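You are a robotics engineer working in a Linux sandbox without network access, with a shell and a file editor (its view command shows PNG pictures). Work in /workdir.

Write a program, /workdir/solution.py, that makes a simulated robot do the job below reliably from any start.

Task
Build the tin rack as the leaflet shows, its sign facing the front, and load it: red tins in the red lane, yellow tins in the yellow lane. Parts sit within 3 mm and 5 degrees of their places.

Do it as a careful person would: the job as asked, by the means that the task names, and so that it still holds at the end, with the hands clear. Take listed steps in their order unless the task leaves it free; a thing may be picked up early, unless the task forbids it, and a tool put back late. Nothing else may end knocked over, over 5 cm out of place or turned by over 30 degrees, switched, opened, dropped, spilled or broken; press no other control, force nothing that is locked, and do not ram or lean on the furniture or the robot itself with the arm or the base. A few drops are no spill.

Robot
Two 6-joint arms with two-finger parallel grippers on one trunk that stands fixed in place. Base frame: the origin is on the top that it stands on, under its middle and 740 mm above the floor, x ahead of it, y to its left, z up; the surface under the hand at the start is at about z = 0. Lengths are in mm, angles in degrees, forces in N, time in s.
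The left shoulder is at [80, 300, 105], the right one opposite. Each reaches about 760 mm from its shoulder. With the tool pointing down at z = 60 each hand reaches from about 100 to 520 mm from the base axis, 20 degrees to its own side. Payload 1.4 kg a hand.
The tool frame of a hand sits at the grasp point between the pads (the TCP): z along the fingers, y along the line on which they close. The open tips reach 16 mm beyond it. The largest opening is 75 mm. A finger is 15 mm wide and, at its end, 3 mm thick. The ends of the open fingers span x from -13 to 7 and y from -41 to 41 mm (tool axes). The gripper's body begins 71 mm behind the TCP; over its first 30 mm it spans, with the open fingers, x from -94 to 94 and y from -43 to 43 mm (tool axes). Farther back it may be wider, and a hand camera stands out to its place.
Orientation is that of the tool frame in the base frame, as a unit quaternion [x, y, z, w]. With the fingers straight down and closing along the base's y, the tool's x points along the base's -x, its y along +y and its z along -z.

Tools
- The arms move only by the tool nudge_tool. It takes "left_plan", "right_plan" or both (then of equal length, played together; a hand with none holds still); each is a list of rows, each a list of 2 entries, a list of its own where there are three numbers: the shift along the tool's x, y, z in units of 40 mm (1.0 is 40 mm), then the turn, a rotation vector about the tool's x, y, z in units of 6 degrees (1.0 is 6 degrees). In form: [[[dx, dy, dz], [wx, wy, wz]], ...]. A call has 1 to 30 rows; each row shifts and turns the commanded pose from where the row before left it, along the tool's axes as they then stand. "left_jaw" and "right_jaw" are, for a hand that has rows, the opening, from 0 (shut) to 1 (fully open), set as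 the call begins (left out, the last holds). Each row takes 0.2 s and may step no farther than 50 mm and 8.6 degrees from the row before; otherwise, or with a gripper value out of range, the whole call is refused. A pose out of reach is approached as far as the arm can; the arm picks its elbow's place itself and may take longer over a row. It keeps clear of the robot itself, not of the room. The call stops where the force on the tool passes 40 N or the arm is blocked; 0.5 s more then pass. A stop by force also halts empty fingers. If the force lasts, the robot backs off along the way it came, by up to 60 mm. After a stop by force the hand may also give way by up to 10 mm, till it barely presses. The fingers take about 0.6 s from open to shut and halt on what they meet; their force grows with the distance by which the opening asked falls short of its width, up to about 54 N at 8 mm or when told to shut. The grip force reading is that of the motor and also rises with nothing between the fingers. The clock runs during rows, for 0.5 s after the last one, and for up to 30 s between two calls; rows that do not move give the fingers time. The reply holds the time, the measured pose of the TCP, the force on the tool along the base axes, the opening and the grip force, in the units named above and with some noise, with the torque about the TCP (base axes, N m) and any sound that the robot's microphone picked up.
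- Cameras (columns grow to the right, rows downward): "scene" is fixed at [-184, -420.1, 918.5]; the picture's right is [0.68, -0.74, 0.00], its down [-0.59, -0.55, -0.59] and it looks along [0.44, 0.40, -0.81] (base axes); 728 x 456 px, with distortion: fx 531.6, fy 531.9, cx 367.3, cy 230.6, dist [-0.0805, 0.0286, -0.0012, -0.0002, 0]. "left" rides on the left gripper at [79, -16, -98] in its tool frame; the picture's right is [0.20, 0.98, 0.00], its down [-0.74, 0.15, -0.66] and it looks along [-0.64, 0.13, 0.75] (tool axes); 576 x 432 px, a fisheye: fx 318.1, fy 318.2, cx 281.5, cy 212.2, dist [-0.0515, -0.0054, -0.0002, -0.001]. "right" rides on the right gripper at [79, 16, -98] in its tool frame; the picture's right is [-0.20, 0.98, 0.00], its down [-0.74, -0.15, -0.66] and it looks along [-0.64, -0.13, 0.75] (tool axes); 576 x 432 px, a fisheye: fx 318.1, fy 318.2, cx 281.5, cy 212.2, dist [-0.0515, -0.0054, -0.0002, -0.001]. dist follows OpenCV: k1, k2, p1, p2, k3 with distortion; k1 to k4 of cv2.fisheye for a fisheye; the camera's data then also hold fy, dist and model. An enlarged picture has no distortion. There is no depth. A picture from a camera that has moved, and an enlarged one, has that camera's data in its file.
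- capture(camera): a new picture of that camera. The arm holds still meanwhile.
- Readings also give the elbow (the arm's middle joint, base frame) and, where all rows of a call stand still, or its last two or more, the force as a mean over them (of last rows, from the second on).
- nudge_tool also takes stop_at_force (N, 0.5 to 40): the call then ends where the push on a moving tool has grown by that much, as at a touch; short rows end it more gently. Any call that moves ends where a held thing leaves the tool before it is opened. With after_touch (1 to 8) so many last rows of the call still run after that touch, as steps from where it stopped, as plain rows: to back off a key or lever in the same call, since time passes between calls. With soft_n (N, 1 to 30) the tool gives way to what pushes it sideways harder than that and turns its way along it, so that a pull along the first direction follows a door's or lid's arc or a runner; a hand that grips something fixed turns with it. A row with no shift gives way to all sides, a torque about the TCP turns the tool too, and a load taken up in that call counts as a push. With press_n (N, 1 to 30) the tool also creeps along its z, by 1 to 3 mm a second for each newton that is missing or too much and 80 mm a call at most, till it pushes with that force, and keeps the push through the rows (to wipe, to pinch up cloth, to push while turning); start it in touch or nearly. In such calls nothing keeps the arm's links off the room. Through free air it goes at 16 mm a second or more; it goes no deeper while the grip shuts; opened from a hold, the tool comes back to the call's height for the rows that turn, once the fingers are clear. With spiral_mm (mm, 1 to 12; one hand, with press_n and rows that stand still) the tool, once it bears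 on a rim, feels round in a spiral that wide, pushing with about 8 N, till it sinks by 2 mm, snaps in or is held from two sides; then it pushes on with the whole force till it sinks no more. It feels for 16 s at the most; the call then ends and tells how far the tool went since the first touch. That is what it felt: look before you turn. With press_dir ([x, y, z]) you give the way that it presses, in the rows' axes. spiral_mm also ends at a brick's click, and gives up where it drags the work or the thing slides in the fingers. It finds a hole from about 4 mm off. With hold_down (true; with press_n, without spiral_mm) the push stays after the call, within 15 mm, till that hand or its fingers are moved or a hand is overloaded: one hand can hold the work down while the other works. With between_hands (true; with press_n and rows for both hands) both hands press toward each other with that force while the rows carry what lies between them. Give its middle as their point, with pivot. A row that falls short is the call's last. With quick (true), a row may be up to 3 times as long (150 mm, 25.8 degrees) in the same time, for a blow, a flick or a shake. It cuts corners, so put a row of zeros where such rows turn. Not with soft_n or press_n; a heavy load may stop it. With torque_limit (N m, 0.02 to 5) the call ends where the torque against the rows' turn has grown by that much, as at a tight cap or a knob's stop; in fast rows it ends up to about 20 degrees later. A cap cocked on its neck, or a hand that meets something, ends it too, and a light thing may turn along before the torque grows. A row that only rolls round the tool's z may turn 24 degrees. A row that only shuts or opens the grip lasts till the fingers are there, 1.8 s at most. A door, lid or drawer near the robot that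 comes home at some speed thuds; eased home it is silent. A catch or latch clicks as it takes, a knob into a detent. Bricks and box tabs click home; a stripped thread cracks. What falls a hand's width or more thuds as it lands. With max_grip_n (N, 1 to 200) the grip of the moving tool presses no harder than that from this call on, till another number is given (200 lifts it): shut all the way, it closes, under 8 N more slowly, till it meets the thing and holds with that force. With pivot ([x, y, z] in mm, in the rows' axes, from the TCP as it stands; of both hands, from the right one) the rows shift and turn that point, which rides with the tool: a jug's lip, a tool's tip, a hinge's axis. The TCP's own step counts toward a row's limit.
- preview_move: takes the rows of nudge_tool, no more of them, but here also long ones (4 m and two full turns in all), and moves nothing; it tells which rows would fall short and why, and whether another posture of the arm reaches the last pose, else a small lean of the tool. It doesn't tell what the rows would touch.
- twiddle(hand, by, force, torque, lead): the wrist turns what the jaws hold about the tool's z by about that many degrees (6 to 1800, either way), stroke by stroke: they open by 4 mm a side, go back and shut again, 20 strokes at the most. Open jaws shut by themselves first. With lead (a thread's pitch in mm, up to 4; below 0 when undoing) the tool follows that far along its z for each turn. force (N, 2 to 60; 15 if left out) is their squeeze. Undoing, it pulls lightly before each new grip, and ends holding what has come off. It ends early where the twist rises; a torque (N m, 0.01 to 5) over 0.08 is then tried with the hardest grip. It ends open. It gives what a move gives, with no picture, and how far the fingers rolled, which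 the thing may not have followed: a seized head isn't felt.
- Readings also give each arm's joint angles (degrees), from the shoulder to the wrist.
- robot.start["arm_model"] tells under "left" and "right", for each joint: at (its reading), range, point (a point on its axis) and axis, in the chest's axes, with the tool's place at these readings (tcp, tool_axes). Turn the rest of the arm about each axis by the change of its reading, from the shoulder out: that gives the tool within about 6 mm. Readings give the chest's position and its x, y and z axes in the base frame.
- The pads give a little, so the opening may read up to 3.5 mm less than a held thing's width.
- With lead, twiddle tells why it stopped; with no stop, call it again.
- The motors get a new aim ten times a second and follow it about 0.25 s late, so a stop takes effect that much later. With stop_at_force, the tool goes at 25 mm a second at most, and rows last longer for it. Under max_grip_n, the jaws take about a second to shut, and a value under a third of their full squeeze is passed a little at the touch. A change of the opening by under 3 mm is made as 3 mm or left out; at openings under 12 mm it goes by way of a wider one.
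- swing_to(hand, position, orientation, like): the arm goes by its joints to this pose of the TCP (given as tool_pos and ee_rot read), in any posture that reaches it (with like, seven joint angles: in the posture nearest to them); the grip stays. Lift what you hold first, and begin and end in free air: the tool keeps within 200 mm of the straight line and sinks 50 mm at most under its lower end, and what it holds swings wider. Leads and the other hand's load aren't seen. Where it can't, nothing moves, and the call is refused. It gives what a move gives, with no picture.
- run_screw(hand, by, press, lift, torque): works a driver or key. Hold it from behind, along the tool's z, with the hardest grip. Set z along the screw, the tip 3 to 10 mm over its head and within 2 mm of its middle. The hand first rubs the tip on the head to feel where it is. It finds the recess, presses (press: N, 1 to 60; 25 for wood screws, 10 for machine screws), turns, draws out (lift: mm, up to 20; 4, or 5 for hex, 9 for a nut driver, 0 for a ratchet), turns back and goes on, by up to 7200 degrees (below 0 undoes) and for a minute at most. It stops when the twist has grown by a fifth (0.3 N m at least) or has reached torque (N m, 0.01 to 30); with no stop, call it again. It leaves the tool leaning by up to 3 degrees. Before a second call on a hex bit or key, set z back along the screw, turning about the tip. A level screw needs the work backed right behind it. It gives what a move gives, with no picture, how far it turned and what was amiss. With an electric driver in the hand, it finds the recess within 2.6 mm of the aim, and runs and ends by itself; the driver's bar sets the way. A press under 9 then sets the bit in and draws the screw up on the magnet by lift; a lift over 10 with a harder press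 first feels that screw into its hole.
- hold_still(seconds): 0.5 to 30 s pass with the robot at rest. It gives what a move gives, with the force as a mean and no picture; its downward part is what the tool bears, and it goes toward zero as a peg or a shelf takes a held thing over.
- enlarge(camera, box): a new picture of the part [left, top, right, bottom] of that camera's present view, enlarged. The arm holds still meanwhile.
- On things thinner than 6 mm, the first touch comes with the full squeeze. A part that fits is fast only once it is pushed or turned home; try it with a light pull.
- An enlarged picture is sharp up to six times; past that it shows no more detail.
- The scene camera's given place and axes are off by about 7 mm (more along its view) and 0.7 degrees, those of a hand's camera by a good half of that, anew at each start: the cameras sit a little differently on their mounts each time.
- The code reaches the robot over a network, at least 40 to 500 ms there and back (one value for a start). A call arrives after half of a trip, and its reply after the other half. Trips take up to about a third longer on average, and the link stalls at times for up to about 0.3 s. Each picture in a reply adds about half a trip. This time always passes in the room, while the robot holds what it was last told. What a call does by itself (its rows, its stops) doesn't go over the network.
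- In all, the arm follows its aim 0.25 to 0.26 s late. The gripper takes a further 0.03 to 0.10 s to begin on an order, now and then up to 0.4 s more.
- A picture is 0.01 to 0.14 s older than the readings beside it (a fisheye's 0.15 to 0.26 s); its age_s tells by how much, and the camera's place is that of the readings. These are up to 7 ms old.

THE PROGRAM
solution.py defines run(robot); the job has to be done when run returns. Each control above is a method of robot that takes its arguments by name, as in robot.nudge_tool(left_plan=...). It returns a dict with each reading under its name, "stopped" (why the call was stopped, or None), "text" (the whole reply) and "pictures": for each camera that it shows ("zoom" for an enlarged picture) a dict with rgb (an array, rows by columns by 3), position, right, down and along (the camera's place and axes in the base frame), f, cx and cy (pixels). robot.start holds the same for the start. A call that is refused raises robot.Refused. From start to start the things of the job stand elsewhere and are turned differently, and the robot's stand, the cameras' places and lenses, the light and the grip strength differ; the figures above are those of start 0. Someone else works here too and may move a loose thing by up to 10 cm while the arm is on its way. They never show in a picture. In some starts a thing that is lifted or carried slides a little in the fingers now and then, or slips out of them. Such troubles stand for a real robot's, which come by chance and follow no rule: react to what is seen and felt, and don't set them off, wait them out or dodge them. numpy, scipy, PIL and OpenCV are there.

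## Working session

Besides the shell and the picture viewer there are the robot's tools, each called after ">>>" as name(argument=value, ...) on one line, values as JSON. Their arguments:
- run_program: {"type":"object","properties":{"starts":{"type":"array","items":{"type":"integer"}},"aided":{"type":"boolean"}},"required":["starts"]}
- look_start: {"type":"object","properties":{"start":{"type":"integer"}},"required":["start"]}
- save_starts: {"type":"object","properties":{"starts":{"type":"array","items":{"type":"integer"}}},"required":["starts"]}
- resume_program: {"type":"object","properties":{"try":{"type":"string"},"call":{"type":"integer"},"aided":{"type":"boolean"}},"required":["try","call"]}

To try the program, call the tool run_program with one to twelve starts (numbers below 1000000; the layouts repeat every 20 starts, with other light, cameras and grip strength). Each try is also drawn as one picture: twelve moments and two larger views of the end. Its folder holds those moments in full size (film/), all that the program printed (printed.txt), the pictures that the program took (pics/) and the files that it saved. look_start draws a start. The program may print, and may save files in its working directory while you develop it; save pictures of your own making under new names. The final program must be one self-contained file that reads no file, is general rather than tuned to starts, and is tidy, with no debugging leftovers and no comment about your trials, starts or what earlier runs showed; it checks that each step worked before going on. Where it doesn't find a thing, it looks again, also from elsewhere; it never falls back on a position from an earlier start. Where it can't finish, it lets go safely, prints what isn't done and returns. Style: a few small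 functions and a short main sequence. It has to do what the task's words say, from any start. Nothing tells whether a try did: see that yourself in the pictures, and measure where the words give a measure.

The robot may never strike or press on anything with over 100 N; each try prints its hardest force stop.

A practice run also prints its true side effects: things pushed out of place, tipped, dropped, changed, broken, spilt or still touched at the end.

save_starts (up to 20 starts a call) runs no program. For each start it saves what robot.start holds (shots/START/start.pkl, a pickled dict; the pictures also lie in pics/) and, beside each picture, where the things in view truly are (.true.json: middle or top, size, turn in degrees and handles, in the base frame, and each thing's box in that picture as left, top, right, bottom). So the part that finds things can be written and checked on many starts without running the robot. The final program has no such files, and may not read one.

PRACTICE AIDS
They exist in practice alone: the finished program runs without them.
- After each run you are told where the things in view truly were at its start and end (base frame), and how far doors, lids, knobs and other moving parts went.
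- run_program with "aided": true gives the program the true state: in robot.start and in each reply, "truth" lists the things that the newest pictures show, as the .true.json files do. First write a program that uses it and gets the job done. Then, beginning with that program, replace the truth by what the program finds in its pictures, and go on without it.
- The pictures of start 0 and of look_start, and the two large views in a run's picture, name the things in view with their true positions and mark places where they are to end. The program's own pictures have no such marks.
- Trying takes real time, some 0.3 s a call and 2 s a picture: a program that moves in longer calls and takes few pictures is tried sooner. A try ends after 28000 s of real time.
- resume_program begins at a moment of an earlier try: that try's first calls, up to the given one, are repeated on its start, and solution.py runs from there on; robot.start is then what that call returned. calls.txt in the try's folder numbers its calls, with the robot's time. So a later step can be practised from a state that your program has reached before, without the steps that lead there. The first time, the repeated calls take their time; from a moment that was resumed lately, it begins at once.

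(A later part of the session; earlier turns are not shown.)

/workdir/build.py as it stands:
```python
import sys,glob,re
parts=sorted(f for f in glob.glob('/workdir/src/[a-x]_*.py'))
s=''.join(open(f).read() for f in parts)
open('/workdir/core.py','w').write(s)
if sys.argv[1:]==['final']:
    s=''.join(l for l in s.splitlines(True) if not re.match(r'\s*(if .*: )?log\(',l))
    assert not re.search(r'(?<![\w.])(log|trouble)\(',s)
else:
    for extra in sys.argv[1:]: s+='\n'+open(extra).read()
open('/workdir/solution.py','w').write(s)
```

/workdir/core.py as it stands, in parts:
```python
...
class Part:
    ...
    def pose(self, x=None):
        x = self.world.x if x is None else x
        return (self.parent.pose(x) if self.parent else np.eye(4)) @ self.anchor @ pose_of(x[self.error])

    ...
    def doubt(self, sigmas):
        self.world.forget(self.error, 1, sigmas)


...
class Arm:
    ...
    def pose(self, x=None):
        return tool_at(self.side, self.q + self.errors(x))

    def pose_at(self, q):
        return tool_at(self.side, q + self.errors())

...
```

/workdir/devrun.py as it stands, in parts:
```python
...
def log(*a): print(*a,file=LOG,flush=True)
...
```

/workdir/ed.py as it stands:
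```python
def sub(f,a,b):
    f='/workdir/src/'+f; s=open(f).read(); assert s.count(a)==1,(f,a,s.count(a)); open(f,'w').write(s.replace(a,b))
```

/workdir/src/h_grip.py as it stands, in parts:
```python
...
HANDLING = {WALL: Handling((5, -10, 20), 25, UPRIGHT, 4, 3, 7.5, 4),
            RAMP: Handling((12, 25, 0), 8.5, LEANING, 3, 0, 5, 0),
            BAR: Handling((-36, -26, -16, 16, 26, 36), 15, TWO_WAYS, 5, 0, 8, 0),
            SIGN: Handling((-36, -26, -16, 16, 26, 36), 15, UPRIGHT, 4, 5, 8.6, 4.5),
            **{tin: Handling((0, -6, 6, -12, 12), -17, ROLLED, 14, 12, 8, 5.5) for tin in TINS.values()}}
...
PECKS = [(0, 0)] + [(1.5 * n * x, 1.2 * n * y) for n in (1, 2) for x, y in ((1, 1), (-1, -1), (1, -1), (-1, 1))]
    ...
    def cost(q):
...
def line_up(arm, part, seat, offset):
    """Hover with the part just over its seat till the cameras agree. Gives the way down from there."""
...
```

```bash
cd /workdir && grep -n "def insert" -A 26 src/h_grip.py && grep -n "def watch" -A 20 src/h_grip.py && grep -n "^PECKS" src/h_grip.py
```

```text
326:def insert(arm, part, seat):
327-    """Try the seat, each time a little to another side, till the part is seen to be in."""
328-    slack = HANDLING[part.shape].slack
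329-    for offset in PECKS:
330-        if held_grip(part, [seat]).ease < -0.8:
331-            raise Mishap(f"the {part.shape.name} has turned in the fingers")
332-        for wall in built(arm.world, WALL):
333-            wall.doubt((0, 0, 0, 0.4, 0, 0))
334-        way = line_up(arm, part, seat, offset)
335-        log("entry", offset, vector_of(inv(shift(z=seat.depth) @ target(part, seat)) @ part.pose()), "lean", (inv(arm.world.base.pose() @ seat.pose) @ target(part, seat))[0, 3].round(1))
336-        lower(arm, way, max(2, slack / 2))
337-        log("felt", vector_of(inv(target(part, seat)) @ part.pose()), round(misfit(part, target(part, seat))[1], 1))
338-        arm.world.base.doubt((0.5, 0.5, 0, 0, 0, 0.2))
339-        if misfit(part, target(part, seat))[1] < slack + 2:
340-            check_held(arm, part)
341-            log("seen", vector_of(inv(target(part, seat)) @ part.pose()), round(misfit(part, target(part, seat))[1], 1))
342-            if -SUNK < misfit(part, target(part, seat))[1] < slack:
343-                return
344-    raise Mishap(f"the {part.shape.name} doesn't go in")
345-
346-
347-def place(arm, part, seat):
348-    """Carry the held part to its seat, put it in and let go."""
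349-    if part.shape is SIGN:
350-        show_face(arm, part, seat)
351-    over = lambda seat: way_down(arm, part, seat, clearance=25)[0]
352-    seat = max((seat._replace(end=end) for end in (1, -1)), key=lambda seat: room_of(over(seat)))
185:def watch(part, grip):
186-    """Bring the free hand out of the way, to where its camera will best see the rack and the part over its seat."""
187-    eye, base = grip.arm.other, part.world.base.pose()
188-    T = shift(z=grip.seat.depth / 2) @ base @ grip.seat.pose
189-    if part.shape.round:
190-        return make_way(eye, T[:3, 3], part.pose()[:3, 3])
191-    point, cost = apply(base, (0, 0, 45)), view_cost(part, grip, T)
192-    options = [(cost(eye.q) - 0.15, eye.q)]
193-    for good, distance, aside in ((0.9, 390, 10), (1.7, 420, 28), (2, 480, 28)):
194-        if min(options, key=first)[0] > good:
195-            views = list(vantages(eye, point, distance, own_bearing(eye, point), 45, 55, 40, aside))
196-            options += [(cost(q) + extra / 10, q) for extra, q in views[::len(views) // 70 + 1]]
197-    best = min(options, key=first)[1]
198-    log("watch", round(np.exp(min(options, key=first)[0]), 2), best)
199-    if best is not eye.q:
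200-        travel(eye, best, opening=75)
201-
202-
203-def built(world, *shapes):
204-    return [part for part in world.base.contents if part.shape in shapes]
205-
18:PECKS = [(0, 0)] + [(1.5 * n * x, 1.2 * n * y) for n in (1, 2) for x, y in ((1, 1), (-1, -1), (1, -1), (-1, 1))]
```

```bash
cd /workdir && python3 - <<'E'
from ed import sub
sub('h_grip.py','''((0.9, 390, 10), (1.7, 420, 28), (2, 480, 28)):''','''((0.9, 390, 10), (1.7, 460, 10), (2, 420, 28), (2.3, 480, 28)):''')
sub('h_grip.py','''[(cost(q) + extra / 10, q) for extra, q in views''','''[(cost(q) + extra / 10 + (aside - 10) / 80, q) for extra, q in views''')
sub('h_grip.py','''PECKS = [(0, 0)] + [(1.5 * n * x, 1.2 * n * y) for n in (1, 2) for x, y in ((1, 1), (-1, -1), (1, -1), (-1, 1))]''',
'''PECKS = [(0, 0), (0, 0), (-1.2, -0.8), (1.2, 0.8), (-1.2, 0.8), (1.2, -0.8), (0, 0)]''')
sub('h_grip.py','''    """Try the seat, each time a little to another side, till the part is seen to be in."""
    slack = HANDLING[part.shape].slack
    for offset in PECKS:''','''    """Try the seat till the part is seen to be in, allowing for the arm's drift and aiming a little to each side."""
    slack, drift = HANDLING[part.shape].slack, np.zeros(2)
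    for offset in PECKS:''')
sub('h_grip.py','''        way = line_up(arm, part, seat, offset)
        log("entry", offset,''','''        way = line_up(arm, part, seat, offset - drift)
        log("entry", tuple((offset - drift).round(1).tolist()),''')
sub('h_grip.py','''        arm.world.base.doubt((0.5, 0.5, 0, 0, 0, 0.2))
        if misfit''','''        drift = (drift + np.clip((arm.pose() - arm.pose_at(way[0]))[:2, 3] @ part.pose()[:2, :2], -3, 3)) / 2
        arm.world.base.doubt((0.5, 0.5, 0, 0, 0, 0.2))
        if misfit''')
E
grep -n "def held_grip" -B2 -A6 src/h_grip.py; grep -n "twin" src/h_grip.py | cut -c1-170
```

```text
70-
71-
72:def held_grip(part, seats):
73-    """The grip that a hand has on the part now, with the seat that suits it best."""
74-    arm, tool = part.parent, inv(part.pose()) @ part.parent.pose()
75-    ease, seat = best_seat(Obstacles(arm, [arm.other]), part, tool, seats)
76-    return Grip(ease + seat.cost, arm, np.eye(4), tool, seat)
77-
78-
11:Handling = namedtuple("Handling", "offsets tips twins slack dip bite push")
23:Grip = namedtuple("Grip", "ease arm twin tool seat")
47:    awkward = lambda twin: abs(twin[1, 2]) * (2 if part.shape is RAMP else 0.5)
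51:        ease, twin = max(((ease_of(here, part.pose() @ twin @ tool, points, 12) - awkward(twin), twin)
52:                          for twin in how.twins), key=first)
57:            yield min(ease, other) + 0.2 * (ease + other) - cost, Grip(min(ease, other), arm, twin, tool, seat)
68:    log("grip", part.shape.name, round(grip.ease, 2), grip.tool[:3, 3], grip.tool[:3, 2], grip.twin[1, :3], vector_of(grip.seat.pose), grip.arm.side)
97:    goal = lambda back: part.pose() @ grip.twin @ grip.tool @ shift(z=-back)
139:    off = vector_of(inv(part.pose() @ grip.twin @ grip.tool) @ start) * (1, 0, 1, 0, 1, 0)
166:            for U in (T, part.pose() @ grip.twin)]
```

```bash
cd /workdir && python3 - <<'E'
from ed import sub
sub('h_grip.py','''        drift = (drift + np.clip((arm.pose() - arm.pose_at(way[0]))[:2, 3] @ part.pose()[:2, :2], -3, 3)) / 2
''','''        astray = (arm.pose() - arm.pose_at(min(way, key=partial(arm.apart, arm.q))))[:2, 3] @ part.pose()[:2, :2]
        drift = (drift + np.clip(astray, -3, 3)) / 2
''')
E
python3 build.py final && python3 lint.py; cat dryall.sh; (time timeout 560 python3 dry.py 15) 2>&1 | tail -8
```

```text
unused global run
long refine_pose 27
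long view_cost 26
long turning_way 26
1780 lines; >120: 0 >130: 0
export OMP_NUM_THREADS=1 OPENBLAS_NUM_THREADS=1
timeout 560 python3 dry.py 15,0,1,2,3,4,5,6,7,8 > /tmp/d1.txt 2>&1 &
timeout 560 python3 dry.py 9,10,11,12,13,14,16,17,18,19 > /tmp/d2.txt 2>&1; wait; cat /tmp/d1.txt /tmp/d2.txt | uniq
    MISHAP ramp the base can't be found
The rack is built and loaded.
15 ok sim 588 calls 249 pics 137 cpu 73

real	1m13.043s
user	1m13.132s
sys	0m0.060s
```

```bash
cd /workdir && python3 build.py devrun.py && cat cfg.txt
```

```text
{}
```

>>> run_program(starts=[175,159,153,149,150,152,154,156,157,158,160,163])

```text
start 175: the program ran to its end; ended at 911 s after 572 calls; force stops 0; side effects: none; picture: runs/053_start175/film.png
truly, at the start (base frame, mm): tin rack base middle [295.0, 28.0, 11.0], turned 5.0 degrees; lane wall middle [345.0, 425.0, 51.0], turned -90.0 degrees; lane wall middle [345.0, 379.0, 51.0], turned -90.0 degrees; lane wall middle [345.0, 333.0, 51.0], turned -90.0 degrees; cross bar middle [345.0, 287.0, 27.0], turned 0.0 degrees; cross bar middle [345.0, 241.0, 27.0], turned 0.0 degrees; lane ramp middle [345.0, -338.0, 25.0], turned -90.0 degrees; lane ramp middle [469.0, -447.0, 23.0], turned -30.0 degrees; tomato paste tin middle [257.0, -157.0, 36.0], turned -105.0 degrees; tomato paste tin middle [345.0, -157.0, 36.0], turned -106.0 degrees; tomato paste tin middle [433.0, -157.0, 36.0], turned -106.0 degrees; chilli paste tin middle [257.0, -257.0, 36.0], turned -105.0 degrees; chilli paste tin middle [345.0, -257.0, 36.0], turned -105.0 degrees; chilli paste tin middle [433.0, -257.0, 36.0], turned -106.0 degrees; rack sign middle [345.0, 195.0, 27.0], turned 0.0 degrees; plywood parts board middle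 [345.0, 310.0, 15.0], turned -90.0 degrees
truly, at the end (base frame, mm): tin rack base middle [305.0, 49.0, 11.0], turned -90.0 degrees; lane wall middle [315.0, -31.0, 54.0], turned -90.0 degrees; lane wall middle [314.0, 49.0, 54.0], turned -90.0 degrees; lane wall middle [314.0, 129.0, 54.0], turned -90.0 degrees; cross bar middle [407.0, 50.0, 85.0], turned -90.0 degrees; cross bar middle [222.0, 48.0, 61.0], turned -90.0 degrees; lane ramp middle [311.0, 89.0, 31.0], turned -90.0 degrees; lane ramp middle [312.0, 9.0, 31.0], turned -90.0 degrees; tomato paste tin middle [357.0, 90.0, 70.0], turned 0.0 degrees; tomato paste tin middle [304.0, 89.0, 65.0], turned 0.0 degrees; tomato paste tin middle [251.0, 88.0, 59.0], turned 0.0 degrees; chilli paste tin middle [357.0, 12.0, 70.0], turned 0.0 degrees; chilli paste tin middle [304.0, 10.0, 65.0], turned 0.0 degrees; chilli paste tin middle [252.0, 10.0, 59.0], turned 0.0 degrees; rack sign middle [193.0, 48.0, 29.0], turned -90.0 degrees; plywood parts board middle [345.0, 310.0, 15.0], turned -90.0 degrees
  step 0 call 51 the base is not where it was
done, real 1657

start 159: the program ran to its end; ended at 766 s after 550 calls; force stops 0; side effects: none; picture: runs/053_start159/film.png
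truly, at the start (base frame, mm): tin rack base middle [330.0, 139.0, 11.0], turned -89.0 degrees; lane wall middle [307.0, 524.0, 51.0], turned -95.0 degrees; lane wall middle [303.0, 478.0, 51.0], turned -95.0 degrees; lane wall middle [299.0, 432.0, 51.0], turned -95.0 degrees; cross bar middle [296.0, 386.0, 27.0], turned -5.0 degrees; cross bar middle [292.0, 340.0, 27.0], turned -5.0 degrees; lane ramp middle [322.0, -233.0, 25.0], turned -97.0 degrees; lane ramp middle [386.0, -351.0, 23.0], turned 40.0 degrees; tomato paste tin middle [256.0, -43.0, 36.0], turned -104.0 degrees; tomato paste tin middle [343.0, -53.0, 36.0], turned -104.0 degrees; tomato paste tin middle [431.0, -63.0, 36.0], turned -104.0 degrees; chilli paste tin middle [244.0, -142.0, 36.0], turned -104.0 degrees; chilli paste tin middle [332.0, -152.0, 36.0], turned -103.0 degrees; chilli paste tin middle [419.0, -163.0, 36.0], turned -104.0 degrees; rack sign middle [288.0, 295.0, 27.0], turned -5.0 degrees; tin board middle [330.0, -165.0, 9.0], turned -97.0 degrees
truly, at the end (base frame, mm): tin rack base middle [330.0, 139.0, 11.0], turned -89.0 degrees; lane wall middle [341.0, 59.0, 54.0], turned -89.0 degrees; lane wall middle [340.0, 140.0, 54.0], turned -89.0 degrees; lane wall middle [339.0, 219.0, 54.0], turned -89.0 degrees; cross bar middle [432.0, 141.0, 85.0], turned -89.0 degrees; cross bar middle [247.0, 138.0, 61.0], turned -89.0 degrees; lane ramp middle [336.0, 179.0, 31.0], turned -89.0 degrees; lane ramp middle [337.0, 99.0, 31.0], turned -89.0 degrees; tomato paste tin middle [382.0, 180.0, 70.0], turned 1.0 degrees; tomato paste tin middle [329.0, 178.0, 65.0], turned 1.0 degrees; tomato paste tin middle [276.0, 178.0, 59.0], turned 1.0 degrees; chilli paste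 tin middle [383.0, 102.0, 70.0], turned 1.0 degrees; chilli paste tin middle [330.0, 101.0, 65.0], turned 1.0 degrees; chilli paste tin middle [277.0, 100.0, 59.0], turned 1.0 degrees; rack sign middle [219.0, 139.0, 29.0], turned -89.0 degrees; tin board middle [329.0, -165.0, 9.0], turned -97.0 degrees
done, real 1547

start 153: the program ran to its end; ended at 780 s after 545 calls; force stops 0; side effects: none; picture: runs/053_start153/film.png
truly, at the start (base frame, mm): tin rack base middle [269.0, 31.0, 11.0], turned -87.0 degrees; lane wall middle [297.0, 422.0, 51.0], turned -94.0 degrees; lane wall middle [294.0, 376.0, 51.0], turned -94.0 degrees; lane wall middle [291.0, 331.0, 51.0], turned -94.0 degrees; cross bar middle [288.0, 285.0, 27.0], turned -4.0 degrees; cross bar middle [285.0, 239.0, 27.0], turned -4.0 degrees; lane ramp middle [298.0, -335.0, 25.0], turned -91.0 degrees; lane ramp middle [234.0, -488.0, 16.0], turned -108.0 degrees; tomato paste tin middle [213.0, -153.0, 36.0], turned -92.0 degrees; tomato paste tin middle [301.0, -154.0, 36.0], turned -92.0 degrees; tomato paste tin middle [389.0, -156.0, 36.0], turned -92.0 degrees; chilli paste tin middle [211.0, -253.0, 36.0], turned -92.0 degrees; chilli paste tin middle [299.0, -254.0, 36.0], turned -91.0 degrees; chilli paste tin middle [387.0, -256.0, 36.0], turned -92.0 degrees; rack sign middle [282.0, 193.0, 27.0], turned -4.0 degrees; tin board middle [299.0, -267.0, 9.0], turned -91.0 degrees
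truly, at the end (base frame, mm): tin rack base middle [269.0, 31.0, 11.0], turned -87.0 degrees; lane wall middle [283.0, -49.0, 54.0], turned -87.0 degrees; lane wall middle [278.0, 32.0, 54.0], turned -87.0 degrees; lane wall middle [274.0, 111.0, 54.0], turned -87.0 degrees; cross bar middle [370.0, 37.0, 85.0], turned -87.0 degrees; cross bar middle [186.0, 26.0, 61.0], turned -87.0 degrees; lane ramp middle [273.0, 71.0, 31.0], turned -87.0 degrees; lane ramp middle [278.0, -9.0, 31.0], turned -87.0 degrees; tomato paste tin middle [318.0, 75.0, 70.0], turned 3.0 degrees; tomato paste tin middle [266.0, 72.0, 65.0], turned 3.0 degrees; tomato paste tin middle [213.0, 66.0, 59.0], turned 3.0 degrees; chilli paste tin middle [323.0, -4.0, 70.0], turned 3.0 degrees; chilli paste tin middle [270.0, -7.0, 65.0], turned 3.0 degrees; chilli paste tin middle [218.0, -10.0, 59.0], turned 3.0 degrees; rack sign middle [157.0, 24.0, 29.0], turned -87.0 degrees; tin board middle [299.0, -267.0, 9.0], turned -91.0 degrees
  step 1 call 102 stopped in row 20 (right hand): the held thing left the tool; the commanded pose is now the measured one
done, real 1560

start 149: the program ran to its end; ended at 839 s after 533 calls; force stops 0; side effects: none; picture: runs/053_start149/film.png
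truly, at the start (base frame, mm): tin rack base middle [338.0, 67.0, 11.0], turned -95.0 degrees; lane wall middle [340.0, 483.0, 51.0], turned -91.0 degrees; lane wall middle [339.0, 437.0, 51.0], turned -91.0 degrees; lane wall middle [339.0, 391.0, 51.0], turned -91.0 degrees; cross bar middle [338.0, 345.0, 27.0], turned -1.0 degrees; cross bar middle [337.0, 299.0, 27.0], turned -1.0 degrees; lane ramp middle [356.0, -312.0, 25.0], turned 88.0 degrees; lane ramp middle [538.0, -351.0, 21.0], turned 84.0 degrees; tomato paste tin middle [241.0, -102.0, 36.0], turned -103.0 degrees; tomato paste tin middle [329.0, -102.0, 36.0], turned -103.0 degrees; tomato paste tin middle [417.0, -103.0, 36.0], turned -103.0 degrees; chilli paste tin middle [241.0, -202.0, 36.0], turned -103.0 degrees; chilli paste tin middle [329.0, -202.0, 36.0], turned -103.0 degrees; chilli paste tin middle [417.0, -203.0, 36.0], turned -104.0 degrees; rack sign middle [337.0, 253.0, 27.0], turned -1.0 degrees; plywood parts board middle [338.0, 368.0, 15.0], turned -91.0 degrees
truly, at the end (base frame, mm): tin rack base middle [338.0, 67.0, 11.0], turned -95.0 degrees; lane wall middle [340.0, -15.0, 54.0], turned -95.0 degrees; lane wall middle [347.0, 66.0, 54.0], turned -95.0 degrees; lane wall middle [354.0, 145.0, 54.0], turned -95.0 degrees; cross bar middle [439.0, 57.0, 85.0], turned 85.0 degrees; cross bar middle [255.0, 73.0, 61.0], turned -95.0 degrees; lane ramp middle [348.0, 106.0, 31.0], turned -95.0 degrees; lane ramp middle [341.0, 26.0, 31.0], turned -95.0 degrees; tomato paste tin middle [393.0, 102.0, 70.0], turned -5.0 degrees; tomato paste tin middle [341.0, 107.0, 65.0], turned -5.0 degrees; tomato paste tin middle [288.0, 109.0, 59.0], turned -5.0 degrees; chilli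 paste tin middle [386.0, 23.0, 70.0], turned -5.0 degrees; chilli paste tin middle [334.0, 28.0, 65.0], turned -5.0 degrees; chilli paste tin middle [281.0, 33.0, 59.0], turned -5.0 degrees; rack sign middle [226.0, 77.0, 29.0], turned -95.0 degrees; plywood parts board middle [338.0, 369.0, 15.0], turned -91.0 degrees
done, real 1660

start 150: the program ran to its end; ended at 839 s after 551 calls; force stops 0; side effects: none; picture: runs/053_start150/film.png
truly, at the start (base frame, mm): tin rack base middle [323.0, 0.0, 11.0], turned -83.0 degrees; lane wall middle [342.0, 420.0, 51.0], turned -89.0 degrees; lane wall middle [343.0, 374.0, 51.0], turned -89.0 degrees; lane wall middle [344.0, 328.0, 51.0], turned -89.0 degrees; cross bar middle [344.0, 282.0, 27.0], turned 1.0 degrees; cross bar middle [345.0, 236.0, 27.0], turned 1.0 degrees; lane ramp middle [314.0, -375.0, 25.0], turned -95.0 degrees; lane ramp middle [346.0, -490.0, 22.0], turned 172.0 degrees; tomato paste tin middle [241.0, -187.0, 36.0], turned -100.0 degrees; tomato paste tin middle [329.0, -194.0, 36.0], turned -100.0 degrees; tomato paste tin middle [416.0, -201.0, 36.0], turned -100.0 degrees; chilli paste tin middle [233.0, -287.0, 36.0], turned -100.0 degrees; chilli paste tin middle [321.0, -294.0, 36.0], turned -100.0 degrees; chilli paste tin middle [408.0, -301.0, 36.0], turned -101.0 degrees; rack sign middle [346.0, 190.0, 27.0], turned 1.0 degrees; plywood parts board middle [344.0, 305.0, 15.0], turned -89.0 degrees
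truly, at the end (base frame, mm): tin rack base middle [323.0, 0.0, 11.0], turned -83.0 degrees; lane wall middle [343.0, -78.0, 54.0], turned -83.0 degrees; lane wall middle [333.0, 1.0, 54.0], turned -83.0 degrees; lane wall middle [322.0, 81.0, 54.0], turned -83.0 degrees; cross bar middle [424.0, 13.0, 85.0], turned -83.0 degrees; cross bar middle [241.0, -11.0, 61.0], turned -83.0 degrees; lane ramp middle [325.0, 41.0, 31.0], turned -83.0 degrees; lane ramp middle [335.0, -39.0, 31.0], turned -83.0 degrees; tomato paste tin middle [369.0, 48.0, 70.0], turned 7.0 degrees; tomato paste tin middle [317.0, 39.0, 65.0], turned 7.0 degrees; tomato paste tin middle [265.0, 32.0, 59.0], turned 7.0 degrees; chilli paste tin middle [380.0, -32.0, 70.0], turned 7.0 degrees; chilli paste tin middle [327.0, -39.0, 65.0], turned 7.0 degrees; chilli paste tin middle [275.0, -47.0, 59.0], turned 7.0 degrees; rack sign middle [212.0, -14.0, 29.0], turned -83.0 degrees; plywood parts board middle [344.0, 305.0, 15.0], turned -89.0 degrees
done, real 1571

start 152: the program ran to its end; ended at 1016 s after 707 calls; force stops 0; side effects: none; picture: runs/053_start152/film.png
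truly, at the start (base frame, mm): tin rack base middle [295.0, 117.0, 11.0], turned -94.0 degrees; lane wall middle [275.0, 528.0, 51.0], turned -84.0 degrees; lane wall middle [280.0, 482.0, 51.0], turned -84.0 degrees; lane wall middle [285.0, 436.0, 51.0], turned -84.0 degrees; cross bar middle [290.0, 390.0, 27.0], turned 6.0 degrees; cross bar middle [295.0, 345.0, 27.0], turned 6.0 degrees; lane ramp middle [540.0, -306.0, 16.0], turned 107.0 degrees; lane ramp middle [270.0, -385.0, 16.0], turned 70.0 degrees; tomato paste tin middle [189.0, -49.0, 36.0], turned -91.0 degrees; tomato paste tin middle [277.0, -51.0, 36.0], turned -91.0 degrees; tomato paste tin middle [365.0, -54.0, 36.0], turned -92.0 degrees; chilli paste tin middle [187.0, -149.0, 36.0], turned -91.0 degrees; chilli paste tin middle [275.0, -151.0, 36.0], turned -91.0 degrees; chilli paste tin middle [363.0, -154.0, 36.0], turned -92.0 degrees; rack sign middle [300.0, 299.0, 27.0], turned 6.0 degrees; plywood parts board middle [287.0, 413.0, 15.0], turned -84.0 degrees
truly, at the end (base frame, mm): tin rack base middle [295.0, 117.0, 11.0], turned -94.0 degrees; lane wall middle [299.0, 36.0, 54.0], turned -94.0 degrees; lane wall middle [305.0, 116.0, 54.0], turned -94.0 degrees; lane wall middle [310.0, 196.0, 54.0], turned -94.0 degrees; cross bar middle [396.0, 110.0, 85.0], turned -94.0 degrees; cross bar middle [212.0, 122.0, 61.0], turned -94.0 degrees; lane ramp middle [298.0, 77.0, 31.0], turned -94.0 degrees; lane ramp middle [304.0, 156.0, 31.0], turned -94.0 degrees; tomato paste tin middle [350.0, 153.0, 70.0], turned -4.0 degrees; tomato paste tin middle [297.0, 155.0, 65.0], turned -4.0 degrees; tomato paste tin middle [245.0, 159.0, 59.0], turned -4.0 degrees; chilli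 paste tin middle [344.0, 75.0, 70.0], turned -4.0 degrees; chilli paste tin middle [292.0, 76.0, 65.0], turned -4.0 degrees; chilli paste tin middle [239.0, 81.0, 59.0], turned -4.0 degrees; rack sign middle [183.0, 125.0, 29.0], turned -94.0 degrees; plywood parts board middle [287.0, 414.0, 15.0], turned -84.0 degrees
  step 0 call 231 the ramp doesn't go in
  step 0 call 232 the arm fell short of its aim
done, real 2130

start 154: the program ran to its end; ended at 134 s after 94 calls; force stops 0; side effects: none; picture: runs/053_start154/film.png
truly, at the start (base frame, mm): tin rack base middle [359.0, -20.0, 11.0], turned -87.0 degrees; lane wall middle [332.0, 381.0, 51.0], turned -97.0 degrees; lane wall middle [327.0, 335.0, 51.0], turned -97.0 degrees; lane wall middle [321.0, 289.0, 51.0], turned -97.0 degrees; cross bar middle [316.0, 244.0, 27.0], turned -7.0 degrees; cross bar middle [310.0, 198.0, 27.0], turned -7.0 degrees; lane ramp middle [605.0, -347.0, 16.0], turned 63.0 degrees; lane ramp middle [292.0, -474.0, 25.0], turned 84.0 degrees; tomato paste tin middle [230.0, -244.0, 36.0], turned -76.0 degrees; tomato paste tin middle [317.0, -233.0, 36.0], turned -76.0 degrees; tomato paste tin middle [404.0, -221.0, 36.0], turned -76.0 degrees; chilli paste tin middle [243.0, -344.0, 36.0], turned -76.0 degrees; chilli paste tin middle [330.0, -332.0, 36.0], turned -76.0 degrees; chilli paste tin middle [417.0, -320.0, 36.0], turned -76.0 degrees; rack sign middle [305.0, 152.0, 27.0], turned -7.0 degrees; plywood parts board middle [318.0, 266.0, 15.0], turned -97.0 degrees
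truly, at the end (base frame, mm): tin rack base middle [359.0, -20.0, 11.0], turned -87.0 degrees; lane wall middle [332.0, 381.0, 51.0], turned -97.0 degrees; lane wall middle [327.0, 335.0, 51.0], turned -97.0 degrees; lane wall middle [321.0, 289.0, 51.0], turned -97.0 degrees; cross bar middle [316.0, 244.0, 27.0], turned -7.0 degrees; cross bar middle [310.0, 198.0, 27.0], turned -7.0 degrees; lane ramp middle [605.0, -347.0, 16.0], turned 63.0 degrees; lane ramp middle [292.0, -474.0, 25.0], turned 84.0 degrees; tomato paste tin middle [230.0, -244.0, 36.0], turned -76.0 degrees; tomato paste tin middle [317.0, -233.0, 36.0], turned -76.0 degrees; tomato paste tin middle [404.0, -221.0, 36.0], turned -76.0 degrees; chilli paste tin middle [243.0, -344.0, 36.0], turned -76.0 degrees; chilli paste tin middle [330.0, -332.0, 36.0], turned -76.0 degrees; chilli paste tin middle [417.0, -320.0, 36.0], turned -76.0 degrees; rack sign middle [305.0, 152.0, 27.0], turned -7.0 degrees; plywood parts board middle [318.0, 266.0, 15.0], turned -97.0 degrees
  step 0 call 49 the ramp is not where it was
  step 0 call 55 the ramp is not where it was
  step 0 call 61 the ramp is not where it was
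  step 0 call 67 the ramp is not where it was
  step 0 call 73 the ramp is not where it was
  step 0 call 79 the ramp is not where it was
  step 0 call 85 the ramp is not where it was
  step 0 call 91 the ramp is not where it was
STOPPED at step 0 the ramp doesn't stay in its place

start 156: the program ran to its end; ended at 807 s after 513 calls; force stops 0; side effects: none; picture: runs/053_start156/film.png
truly, at the start (base frame, mm): tin rack base middle [319.0, 102.0, 11.0], turned -86.0 degrees; lane wall middle [309.0, 519.0, 51.0], turned -81.0 degrees; lane wall middle [316.0, 473.0, 51.0], turned -81.0 degrees; lane wall middle [324.0, 428.0, 51.0], turned -81.0 degrees; cross bar middle [331.0, 382.0, 27.0], turned 9.0 degrees; cross bar middle [338.0, 337.0, 27.0], turned 9.0 degrees; lane ramp middle [339.0, -251.0, 25.0], turned -89.0 degrees; lane ramp middle [270.0, -366.0, 22.0], turned -136.0 degrees; tomato paste tin middle [248.0, -72.0, 36.0], turned -84.0 degrees; tomato paste tin middle [335.0, -70.0, 36.0], turned -84.0 degrees; tomato paste tin middle [423.0, -69.0, 36.0], turned -84.0 degrees; chilli paste tin middle [249.0, -172.0, 36.0], turned -84.0 degrees; chilli paste tin middle [337.0, -170.0, 36.0], turned -83.0 degrees; chilli paste tin middle [425.0, -169.0, 36.0], turned -84.0 degrees; rack sign middle [345.0, 291.0, 27.0], turned 9.0 degrees; plywood parts board middle [327.0, 405.0, 15.0], turned -81.0 degrees
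truly, at the end (base frame, mm): tin rack base middle [319.0, 102.0, 11.0], turned -86.0 degrees; lane wall middle [334.0, 22.0, 54.0], turned -86.0 degrees; lane wall middle [329.0, 103.0, 54.0], turned -86.0 degrees; lane wall middle [323.0, 182.0, 54.0], turned -86.0 degrees; cross bar middle [421.0, 108.0, 85.0], turned -86.0 degrees; cross bar middle [236.0, 96.0, 61.0], turned -86.0 degrees; lane ramp middle [323.0, 142.0, 31.0], turned -86.0 degrees; lane ramp middle [328.0, 62.0, 31.0], turned -86.0 degrees; tomato paste tin middle [370.0, 145.0, 71.0], turned 1.0 degrees; tomato paste tin middle [316.0, 143.0, 65.0], turned 4.0 degrees; tomato paste tin middle [263.0, 138.0, 59.0], turned 4.0 degrees; chilli paste tin middle [373.0, 67.0, 70.0], turned 4.0 degrees; chilli paste tin middle [321.0, 63.0, 65.0], turned 4.0 degrees; chilli paste tin middle [268.0, 59.0, 59.0], turned 4.0 degrees; rack sign middle [208.0, 95.0, 29.0], turned -86.0 degrees; plywood parts board middle [327.0, 405.0, 15.0], turned -81.0 degrees
  step 8 call 332 the red tin has turned in the fingers
done, real 1506

start 157: the program ran to its end; ended at 820 s after 555 calls; force stops 0; side effects: none; picture: runs/053_start157/film.png
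truly, at the start (base frame, mm): tin rack base middle [350.0, 41.0, 11.0], turned -96.0 degrees; lane wall middle [306.0, 429.0, 51.0], turned -87.0 degrees; lane wall middle [308.0, 383.0, 51.0], turned -87.0 degrees; lane wall middle [310.0, 337.0, 51.0], turned -87.0 degrees; cross bar middle [312.0, 291.0, 27.0], turned 3.0 degrees; cross bar middle [314.0, 245.0, 27.0], turned 3.0 degrees; lane ramp middle [250.0, -404.0, 25.0], turned -156.0 degrees; lane ramp middle [354.0, -453.0, 23.0], turned 165.0 degrees; tomato paste tin middle [226.0, -168.0, 36.0], turned -79.0 degrees; tomato paste tin middle [314.0, -163.0, 36.0], turned -79.0 degrees; tomato paste tin middle [402.0, -158.0, 36.0], turned -79.0 degrees; chilli paste tin middle [232.0, -268.0, 36.0], turned -79.0 degrees; chilli paste tin middle [320.0, -263.0, 36.0], turned -78.0 degrees; chilli paste tin middle [408.0, -257.0, 36.0], turned -80.0 degrees; rack sign middle [317.0, 199.0, 27.0], turned 3.0 degrees; tin board middle [321.0, -276.0, 9.0], turned -87.0 degrees
truly, at the end (base frame, mm): tin rack base middle [350.0, 41.0, 11.0], turned -96.0 degrees; lane wall middle [350.0, -40.0, 54.0], turned -96.0 degrees; lane wall middle [359.0, 40.0, 54.0], turned -96.0 degrees; lane wall middle [368.0, 119.0, 54.0], turned -96.0 degrees; cross bar middle [451.0, 30.0, 85.0], turned -96.0 degrees; cross bar middle [267.0, 50.0, 61.0], turned -96.0 degrees; lane ramp middle [360.0, 79.0, 31.0], turned -96.0 degrees; lane ramp middle [352.0, 0.0, 31.0], turned -96.0 degrees; tomato paste tin middle [406.0, 76.0, 70.0], turned -6.0 degrees; tomato paste tin middle [353.0, 82.0, 65.0], turned -6.0 degrees; tomato paste tin middle [301.0, 86.0, 59.0], turned -6.0 degrees; chilli paste tin middle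 [397.0, -3.0, 70.0], turned -6.0 degrees; chilli paste tin middle [344.0, 2.0, 65.0], turned -6.0 degrees; chilli paste tin middle [292.0, 8.0, 59.0], turned -6.0 degrees; rack sign middle [238.0, 54.0, 29.0], turned -96.0 degrees; tin board middle [321.0, -276.0, 9.0], turned -87.0 degrees
done, real 1562

start 158: the program ran to its end; ended at 932 s after 520 calls; force stops 0; side effects: none; picture: runs/053_start158/film.png
truly, at the start (base frame, mm): tin rack base middle [349.0, 35.0, 11.0], turned -82.0 degrees; lane wall middle [345.0, 425.0, 51.0], turned -90.0 degrees; lane wall middle [345.0, 379.0, 51.0], turned -90.0 degrees; lane wall middle [345.0, 333.0, 51.0], turned -90.0 degrees; cross bar middle [345.0, 287.0, 27.0], turned 0.0 degrees; cross bar middle [345.0, 241.0, 27.0], turned 0.0 degrees; lane ramp middle [334.0, -355.0, 25.0], turned -90.0 degrees; lane ramp middle [460.0, -455.0, 23.0], turned 66.0 degrees; tomato paste tin middle [244.0, -174.0, 36.0], turned -101.0 degrees; tomato paste tin middle [332.0, -174.0, 36.0], turned -101.0 degrees; tomato paste tin middle [420.0, -173.0, 36.0], turned -101.0 degrees; chilli paste tin middle [245.0, -274.0, 36.0], turned -101.0 degrees; chilli paste tin middle [333.0, -274.0, 36.0], turned -101.0 degrees; chilli paste tin middle [421.0, -273.0, 36.0], turned -102.0 degrees; rack sign middle [345.0, 195.0, 27.0], turned 0.0 degrees; plywood parts board middle [345.0, 310.0, 15.0], turned -90.0 degrees
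truly, at the end (base frame, mm): tin rack base middle [349.0, 35.0, 11.0], turned -82.0 degrees; lane wall middle [369.0, -44.0, 54.0], turned -82.0 degrees; lane wall middle [358.0, 36.0, 54.0], turned -82.0 degrees; lane wall middle [347.0, 115.0, 54.0], turned -82.0 degrees; cross bar middle [449.0, 48.0, 85.0], turned -82.0 degrees; cross bar middle [267.0, 23.0, 61.0], turned -82.0 degrees; lane ramp middle [361.0, -4.0, 31.0], turned -82.0 degrees; lane ramp middle [350.0, 75.0, 31.0], turned -82.0 degrees; tomato paste tin middle [395.0, 80.0, 70.0], turned 8.0 degrees; tomato paste tin middle [343.0, 75.0, 65.0], turned 8.0 degrees; tomato paste tin middle [291.0, 66.0, 59.0], turned 8.0 degrees; chilli paste tin middle [406.0, 1.0, 70.0], turned 8.0 degrees; chilli paste tin middle [353.0, -4.0, 65.0], turned 8.0 degrees; chilli paste tin middle [301.0, -11.0, 59.0], turned 8.0 degrees; rack sign middle [239.0, 20.0, 29.0], turned -82.0 degrees; plywood parts board middle [345.0, 310.0, 15.0], turned -90.0 degrees
done, real 1673

start 160: the program ran to its end; ended at 835 s after 552 calls; force stops 0; side effects: none; picture: runs/053_start160/film.png
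truly, at the start (base frame, mm): tin rack base middle [318.0, 66.0, 11.0], turned -94.0 degrees; lane wall middle [310.0, 468.0, 51.0], turned -99.0 degrees; lane wall middle [303.0, 423.0, 51.0], turned -99.0 degrees; lane wall middle [296.0, 377.0, 51.0], turned -99.0 degrees; cross bar middle [289.0, 332.0, 27.0], turned -9.0 degrees; cross bar middle [282.0, 286.0, 27.0], turned -9.0 degrees; lane ramp middle [279.0, -310.0, 25.0], turned 80.0 degrees; lane ramp middle [317.0, -409.0, 25.0], turned 47.0 degrees; tomato paste tin middle [255.0, -119.0, 36.0], turned -101.0 degrees; tomato paste tin middle [341.0, -137.0, 36.0], turned -101.0 degrees; tomato paste tin middle [428.0, -155.0, 36.0], turned -101.0 degrees; chilli paste tin middle [235.0, -217.0, 36.0], turned -101.0 degrees; chilli paste tin middle [321.0, -235.0, 36.0], turned -101.0 degrees; chilli paste tin middle [407.0, -253.0, 36.0], turned -101.0 degrees; rack sign middle [275.0, 241.0, 27.0], turned -9.0 degrees; tin board middle [318.0, -248.0, 9.0], turned -102.0 degrees
truly, at the end (base frame, mm): tin rack base middle [318.0, 66.0, 11.0], turned -94.0 degrees; lane wall middle [322.0, -16.0, 54.0], turned -94.0 degrees; lane wall middle [328.0, 65.0, 54.0], turned -94.0 degrees; lane wall middle [334.0, 144.0, 54.0], turned -94.0 degrees; cross bar middle [420.0, 58.0, 85.0], turned 86.0 degrees; cross bar middle [236.0, 71.0, 61.0], turned -94.0 degrees; lane ramp middle [328.0, 105.0, 31.0], turned -94.0 degrees; lane ramp middle [322.0, 25.0, 31.0], turned -94.0 degrees; tomato paste tin middle [373.0, 101.0, 70.0], turned -4.0 degrees; tomato paste tin middle [321.0, 103.0, 65.0], turned -4.0 degrees; tomato paste tin middle [268.0, 108.0, 59.0], turned -4.0 degrees; chilli paste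 tin middle [367.0, 22.0, 70.0], turned -4.0 degrees; chilli paste tin middle [315.0, 26.0, 65.0], turned -4.0 degrees; chilli paste tin middle [262.0, 29.0, 59.0], turned -4.0 degrees; rack sign middle [206.0, 74.0, 29.0], turned -94.0 degrees; tin board middle [318.0, -248.0, 9.0], turned -102.0 degrees
done, real 1605

start 163: the program ran to its end; ended at 1048 s after 593 calls; force stops 0; side effects: none; picture: runs/053_start163/film.png
truly, at the start (base frame, mm): tin rack base middle [318.0, 132.0, 11.0], turned -85.0 degrees; lane wall middle [333.0, 517.0, 51.0], turned -88.0 degrees; lane wall middle [335.0, 471.0, 51.0], turned -88.0 degrees; lane wall middle [337.0, 425.0, 51.0], turned -88.0 degrees; cross bar middle [339.0, 379.0, 27.0], turned 2.0 degrees; cross bar middle [341.0, 333.0, 27.0], turned 2.0 degrees; lane ramp middle [556.0, -334.0, 16.0], turned 80.0 degrees; lane ramp middle [287.0, -364.0, 23.0], turned -10.0 degrees; tomato paste tin middle [239.0, -76.0, 36.0], turned -83.0 degrees; tomato paste tin middle [327.0, -73.0, 36.0], turned -83.0 degrees; tomato paste tin middle [415.0, -69.0, 36.0], turned -83.0 degrees; chilli paste tin middle [243.0, -176.0, 36.0], turned -83.0 degrees; chilli paste tin middle [331.0, -173.0, 36.0], turned -83.0 degrees; chilli paste tin middle [419.0, -169.0, 36.0], turned -83.0 degrees; rack sign middle [343.0, 287.0, 27.0], turned 2.0 degrees; plywood parts board middle [338.0, 402.0, 15.0], turned -88.0 degrees
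truly, at the end (base frame, mm): tin rack base middle [318.0, 132.0, 11.0], turned -85.0 degrees; lane wall middle [335.0, 53.0, 54.0], turned -85.0 degrees; lane wall middle [328.0, 133.0, 54.0], turned -85.0 degrees; lane wall middle [321.0, 212.0, 54.0], turned -85.0 degrees; cross bar middle [420.0, 141.0, 85.0], turned 95.0 degrees; cross bar middle [236.0, 124.0, 61.0], turned -85.0 degrees; lane ramp middle [328.0, 92.0, 31.0], turned -85.0 degrees; lane ramp middle [321.0, 172.0, 31.0], turned -85.0 degrees; tomato paste tin middle [367.0, 175.0, 70.0], turned 5.0 degrees; tomato paste tin middle [314.0, 170.0, 65.0], turned 5.0 degrees; tomato paste tin middle [262.0, 165.0, 59.0], turned 5.0 degrees; chilli paste tin middle [374.0, 99.0, 70.0], turned 5.0 degrees; chilli paste tin middle [321.0, 93.0, 65.0], turned 5.0 degrees; chilli paste tin middle [269.0, 87.0, 59.0], turned 5.0 degrees; rack sign middle [206.0, 123.0, 29.0], turned -85.0 degrees; tin board middle [332.0, -186.0, 9.0], turned -88.0 degrees
done, real 1962
```

```bash
cd /workdir; ls; cat mis.sh; ./mis.sh 053_start154 1 10 20
```

```text
build.py
bundle.py
cadfit.py
cal1.pkl
cfg.txt
ckl.py
col.pkl
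colrows.pkl
core.py
corr0.npy
dev.py
devlib.py
devrun.py
dry.py
dryall.sh
ed.py
exp5.py
exp6.py
exp7.py
exp_body.py
exp_cad.py
exp_fric.py
exp_r.py
exp_rep.py
exp_survey.py
exp_wall.py
final_v10.py
final_v6.py
final_v9.py
fit0.py
hits.py
kin0.py
lg.sh
lint.py
mis.sh
mont.py
pecks.sh
pics
plan_test.py
rect.py
refit.py
runs
shots
signset.py
signtest.py
slides.py
sm.sh
solution.py
src
src_v1
src_v10
src_v10pre
src_v2
src_v3
src_v4
src_v5
src_v6
src_v7
src_v8
src_v9
st.sh
start0
t1.py
t10.py
t11.py
t12.py
t13.py
t14.py
t15.py
t16.py
t17.py
t18.py
t19.py
t2.py
t20.py
t21.py
t22.py
t23.py
t24.py
t25.py
t26.py
t27.py
t28.py
t29.py
t3.py
t30.py
t31.py
t32.py
t33.py
t34.py
t35.py
t36.py
t37.py
t38.py
t39.py
t4.py
t40.py
t41.py
t42.py
t43.py
t44.py
t5.py
t6.py
t7.py
t8.py
t9.py
tidy1.py
tidy2.py
tins.pkl
tplan.py
v
var.py
zoomfit.py
#!/bin/bash
# mis.sh RUNDIR K BEFORE AFTER : log round the K-th mishap
D=$(ls -d /workdir/runs/$1* | tail -1); n=$(grep -n "MISHAP" $D/log.txt | sed -n "${2}p" | cut -d: -f1)
sed -n "$((n>$3?n-$3:1)),$((n+$4))p" $D/log.txt | sed 's/ s \[.*//; s/  */ /g; s/np.float64//g; s/array//g' | cut -c1-${5:-170}
red tin [ 233.41 -241.79 36.14 -0. 0. 98.63]
red tin [ 410.63 -215.38 35.61 -0.01 0.01 98.47]
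yellow tin [ 335.14 -332.03 35.9 -0.08 0.07 98.42]
yellow tin [ 247.06 -344.56 35.91 -0.07 0.06 98.31]
yellow tin [ 422.24 -320.42 35.87 -0.05 0.05 97.92]
== checkpoint 0 call 46 real 226 {'nudg': 49, 'prev': 38, 'capt': 42}
home? True [ 220.06 -387.81 -10.23 0.05 1.84 149.14] 578.3 -9.2
#48 97s r 10 {'right_jaw': 1.0} p [ 520.4 -395.6 142.9] f [-3. 2. -0.] q [ -11 17 86 49 77 -102] g 75.0 
 o017 r ramp 1.00/1.00/72 d [ 2.64 1.1 -3.26 -0.06 -0.43 0.41]
 o017 r ramp 0.92/0.73/73 d [ 1.05 -2.22 -2.47 0.02 0.28 0.22]
MISHAP the ramp is not where it was
== checkpoint 0m1 call 49 real 239 {'nudg': 53, 'prev': 42, 'capt': 47}
#51 99s r 5 {'right_jaw': 1.0} p [ 477.9 -337.7 230.4] f [-0. -1. -1.] q [ 8 7 85 60 108 -101] g 75.0 
 o018 r ramp 0.98/0.93/136 d [ 1.69 -0.49 -0.98 -0.07 -0.19 0.01]
home? True [ 219.4 -387.49 -10.28 0.11 1.71 149.14] 577.6 -9.4
#54 102s r 5 {'right_jaw': 1.0} p [ 522.2 -399.9 149.7] f [-3. 2. -1.] q [ -12 18 84 50 77 -102] g 75.0 
 o019 r ramp 1.00/1.00/69 d [ 0.97 1.56 -2.93 0.05 0.38 -0.21]
 o019 r ramp 0.91/0.76/74 d [-0.42 -2.2 -2.54 -0.15 -0.09 0.11]
MISHAP the ramp is not where it was
== checkpoint 0m2 call 55 real 252 {'nudg': 56, 'prev': 43, 'capt': 54}
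#57 104s r 5 {'right_jaw': 1.0} p [ 472.2 -356.4 252.8] f [-4. -2. -2.] q [ 2 20 57 81 100 -74] g 75.0 
 o020 r ramp 0.99/0.92/135 d [ 0.78 0. -2.09 -0.01 -0.05 0.17]
home? True [ 220.02 -386.74 -10.66 -0.11 1.51 149.18] 577.4 -9.6
#60 106s r 5 {'right_jaw': 1.0} p [ 535.7 -404.4 150.6] f [2. 0. 1.] q [-13 37 51 74 74 -78] g 75.0 
 o021 r ramp 1.00/1.00/75 d [ 1.1 0.58 -2.22 0.1 0.16 -0.03]
 o021 r ramp 0.91/0.75/78 d [ 0.44 0.14 -2.92 0.21 0.26 0.43]
MISHAP the ramp is not where it was
== checkpoint 0m3 call 61 real 264 {'nudg': 60, 'prev': 44, 'capt': 61}
#63 109s r 5 {'right_jaw': 1.0} p [ 474.2 -354.2 251.3] f [4. 0. 2.] q [ 2 21 55 82 101 -74] g 75.0 
 o022 r ramp 0.97/0.93/129 d [ 0.65 0.2 0.06 -0.02 -0.02 0.07]
home? True [ 220.11 -386.56 -10.59 -0.16 1.43 149.2 ] 577.3 -9.6
```

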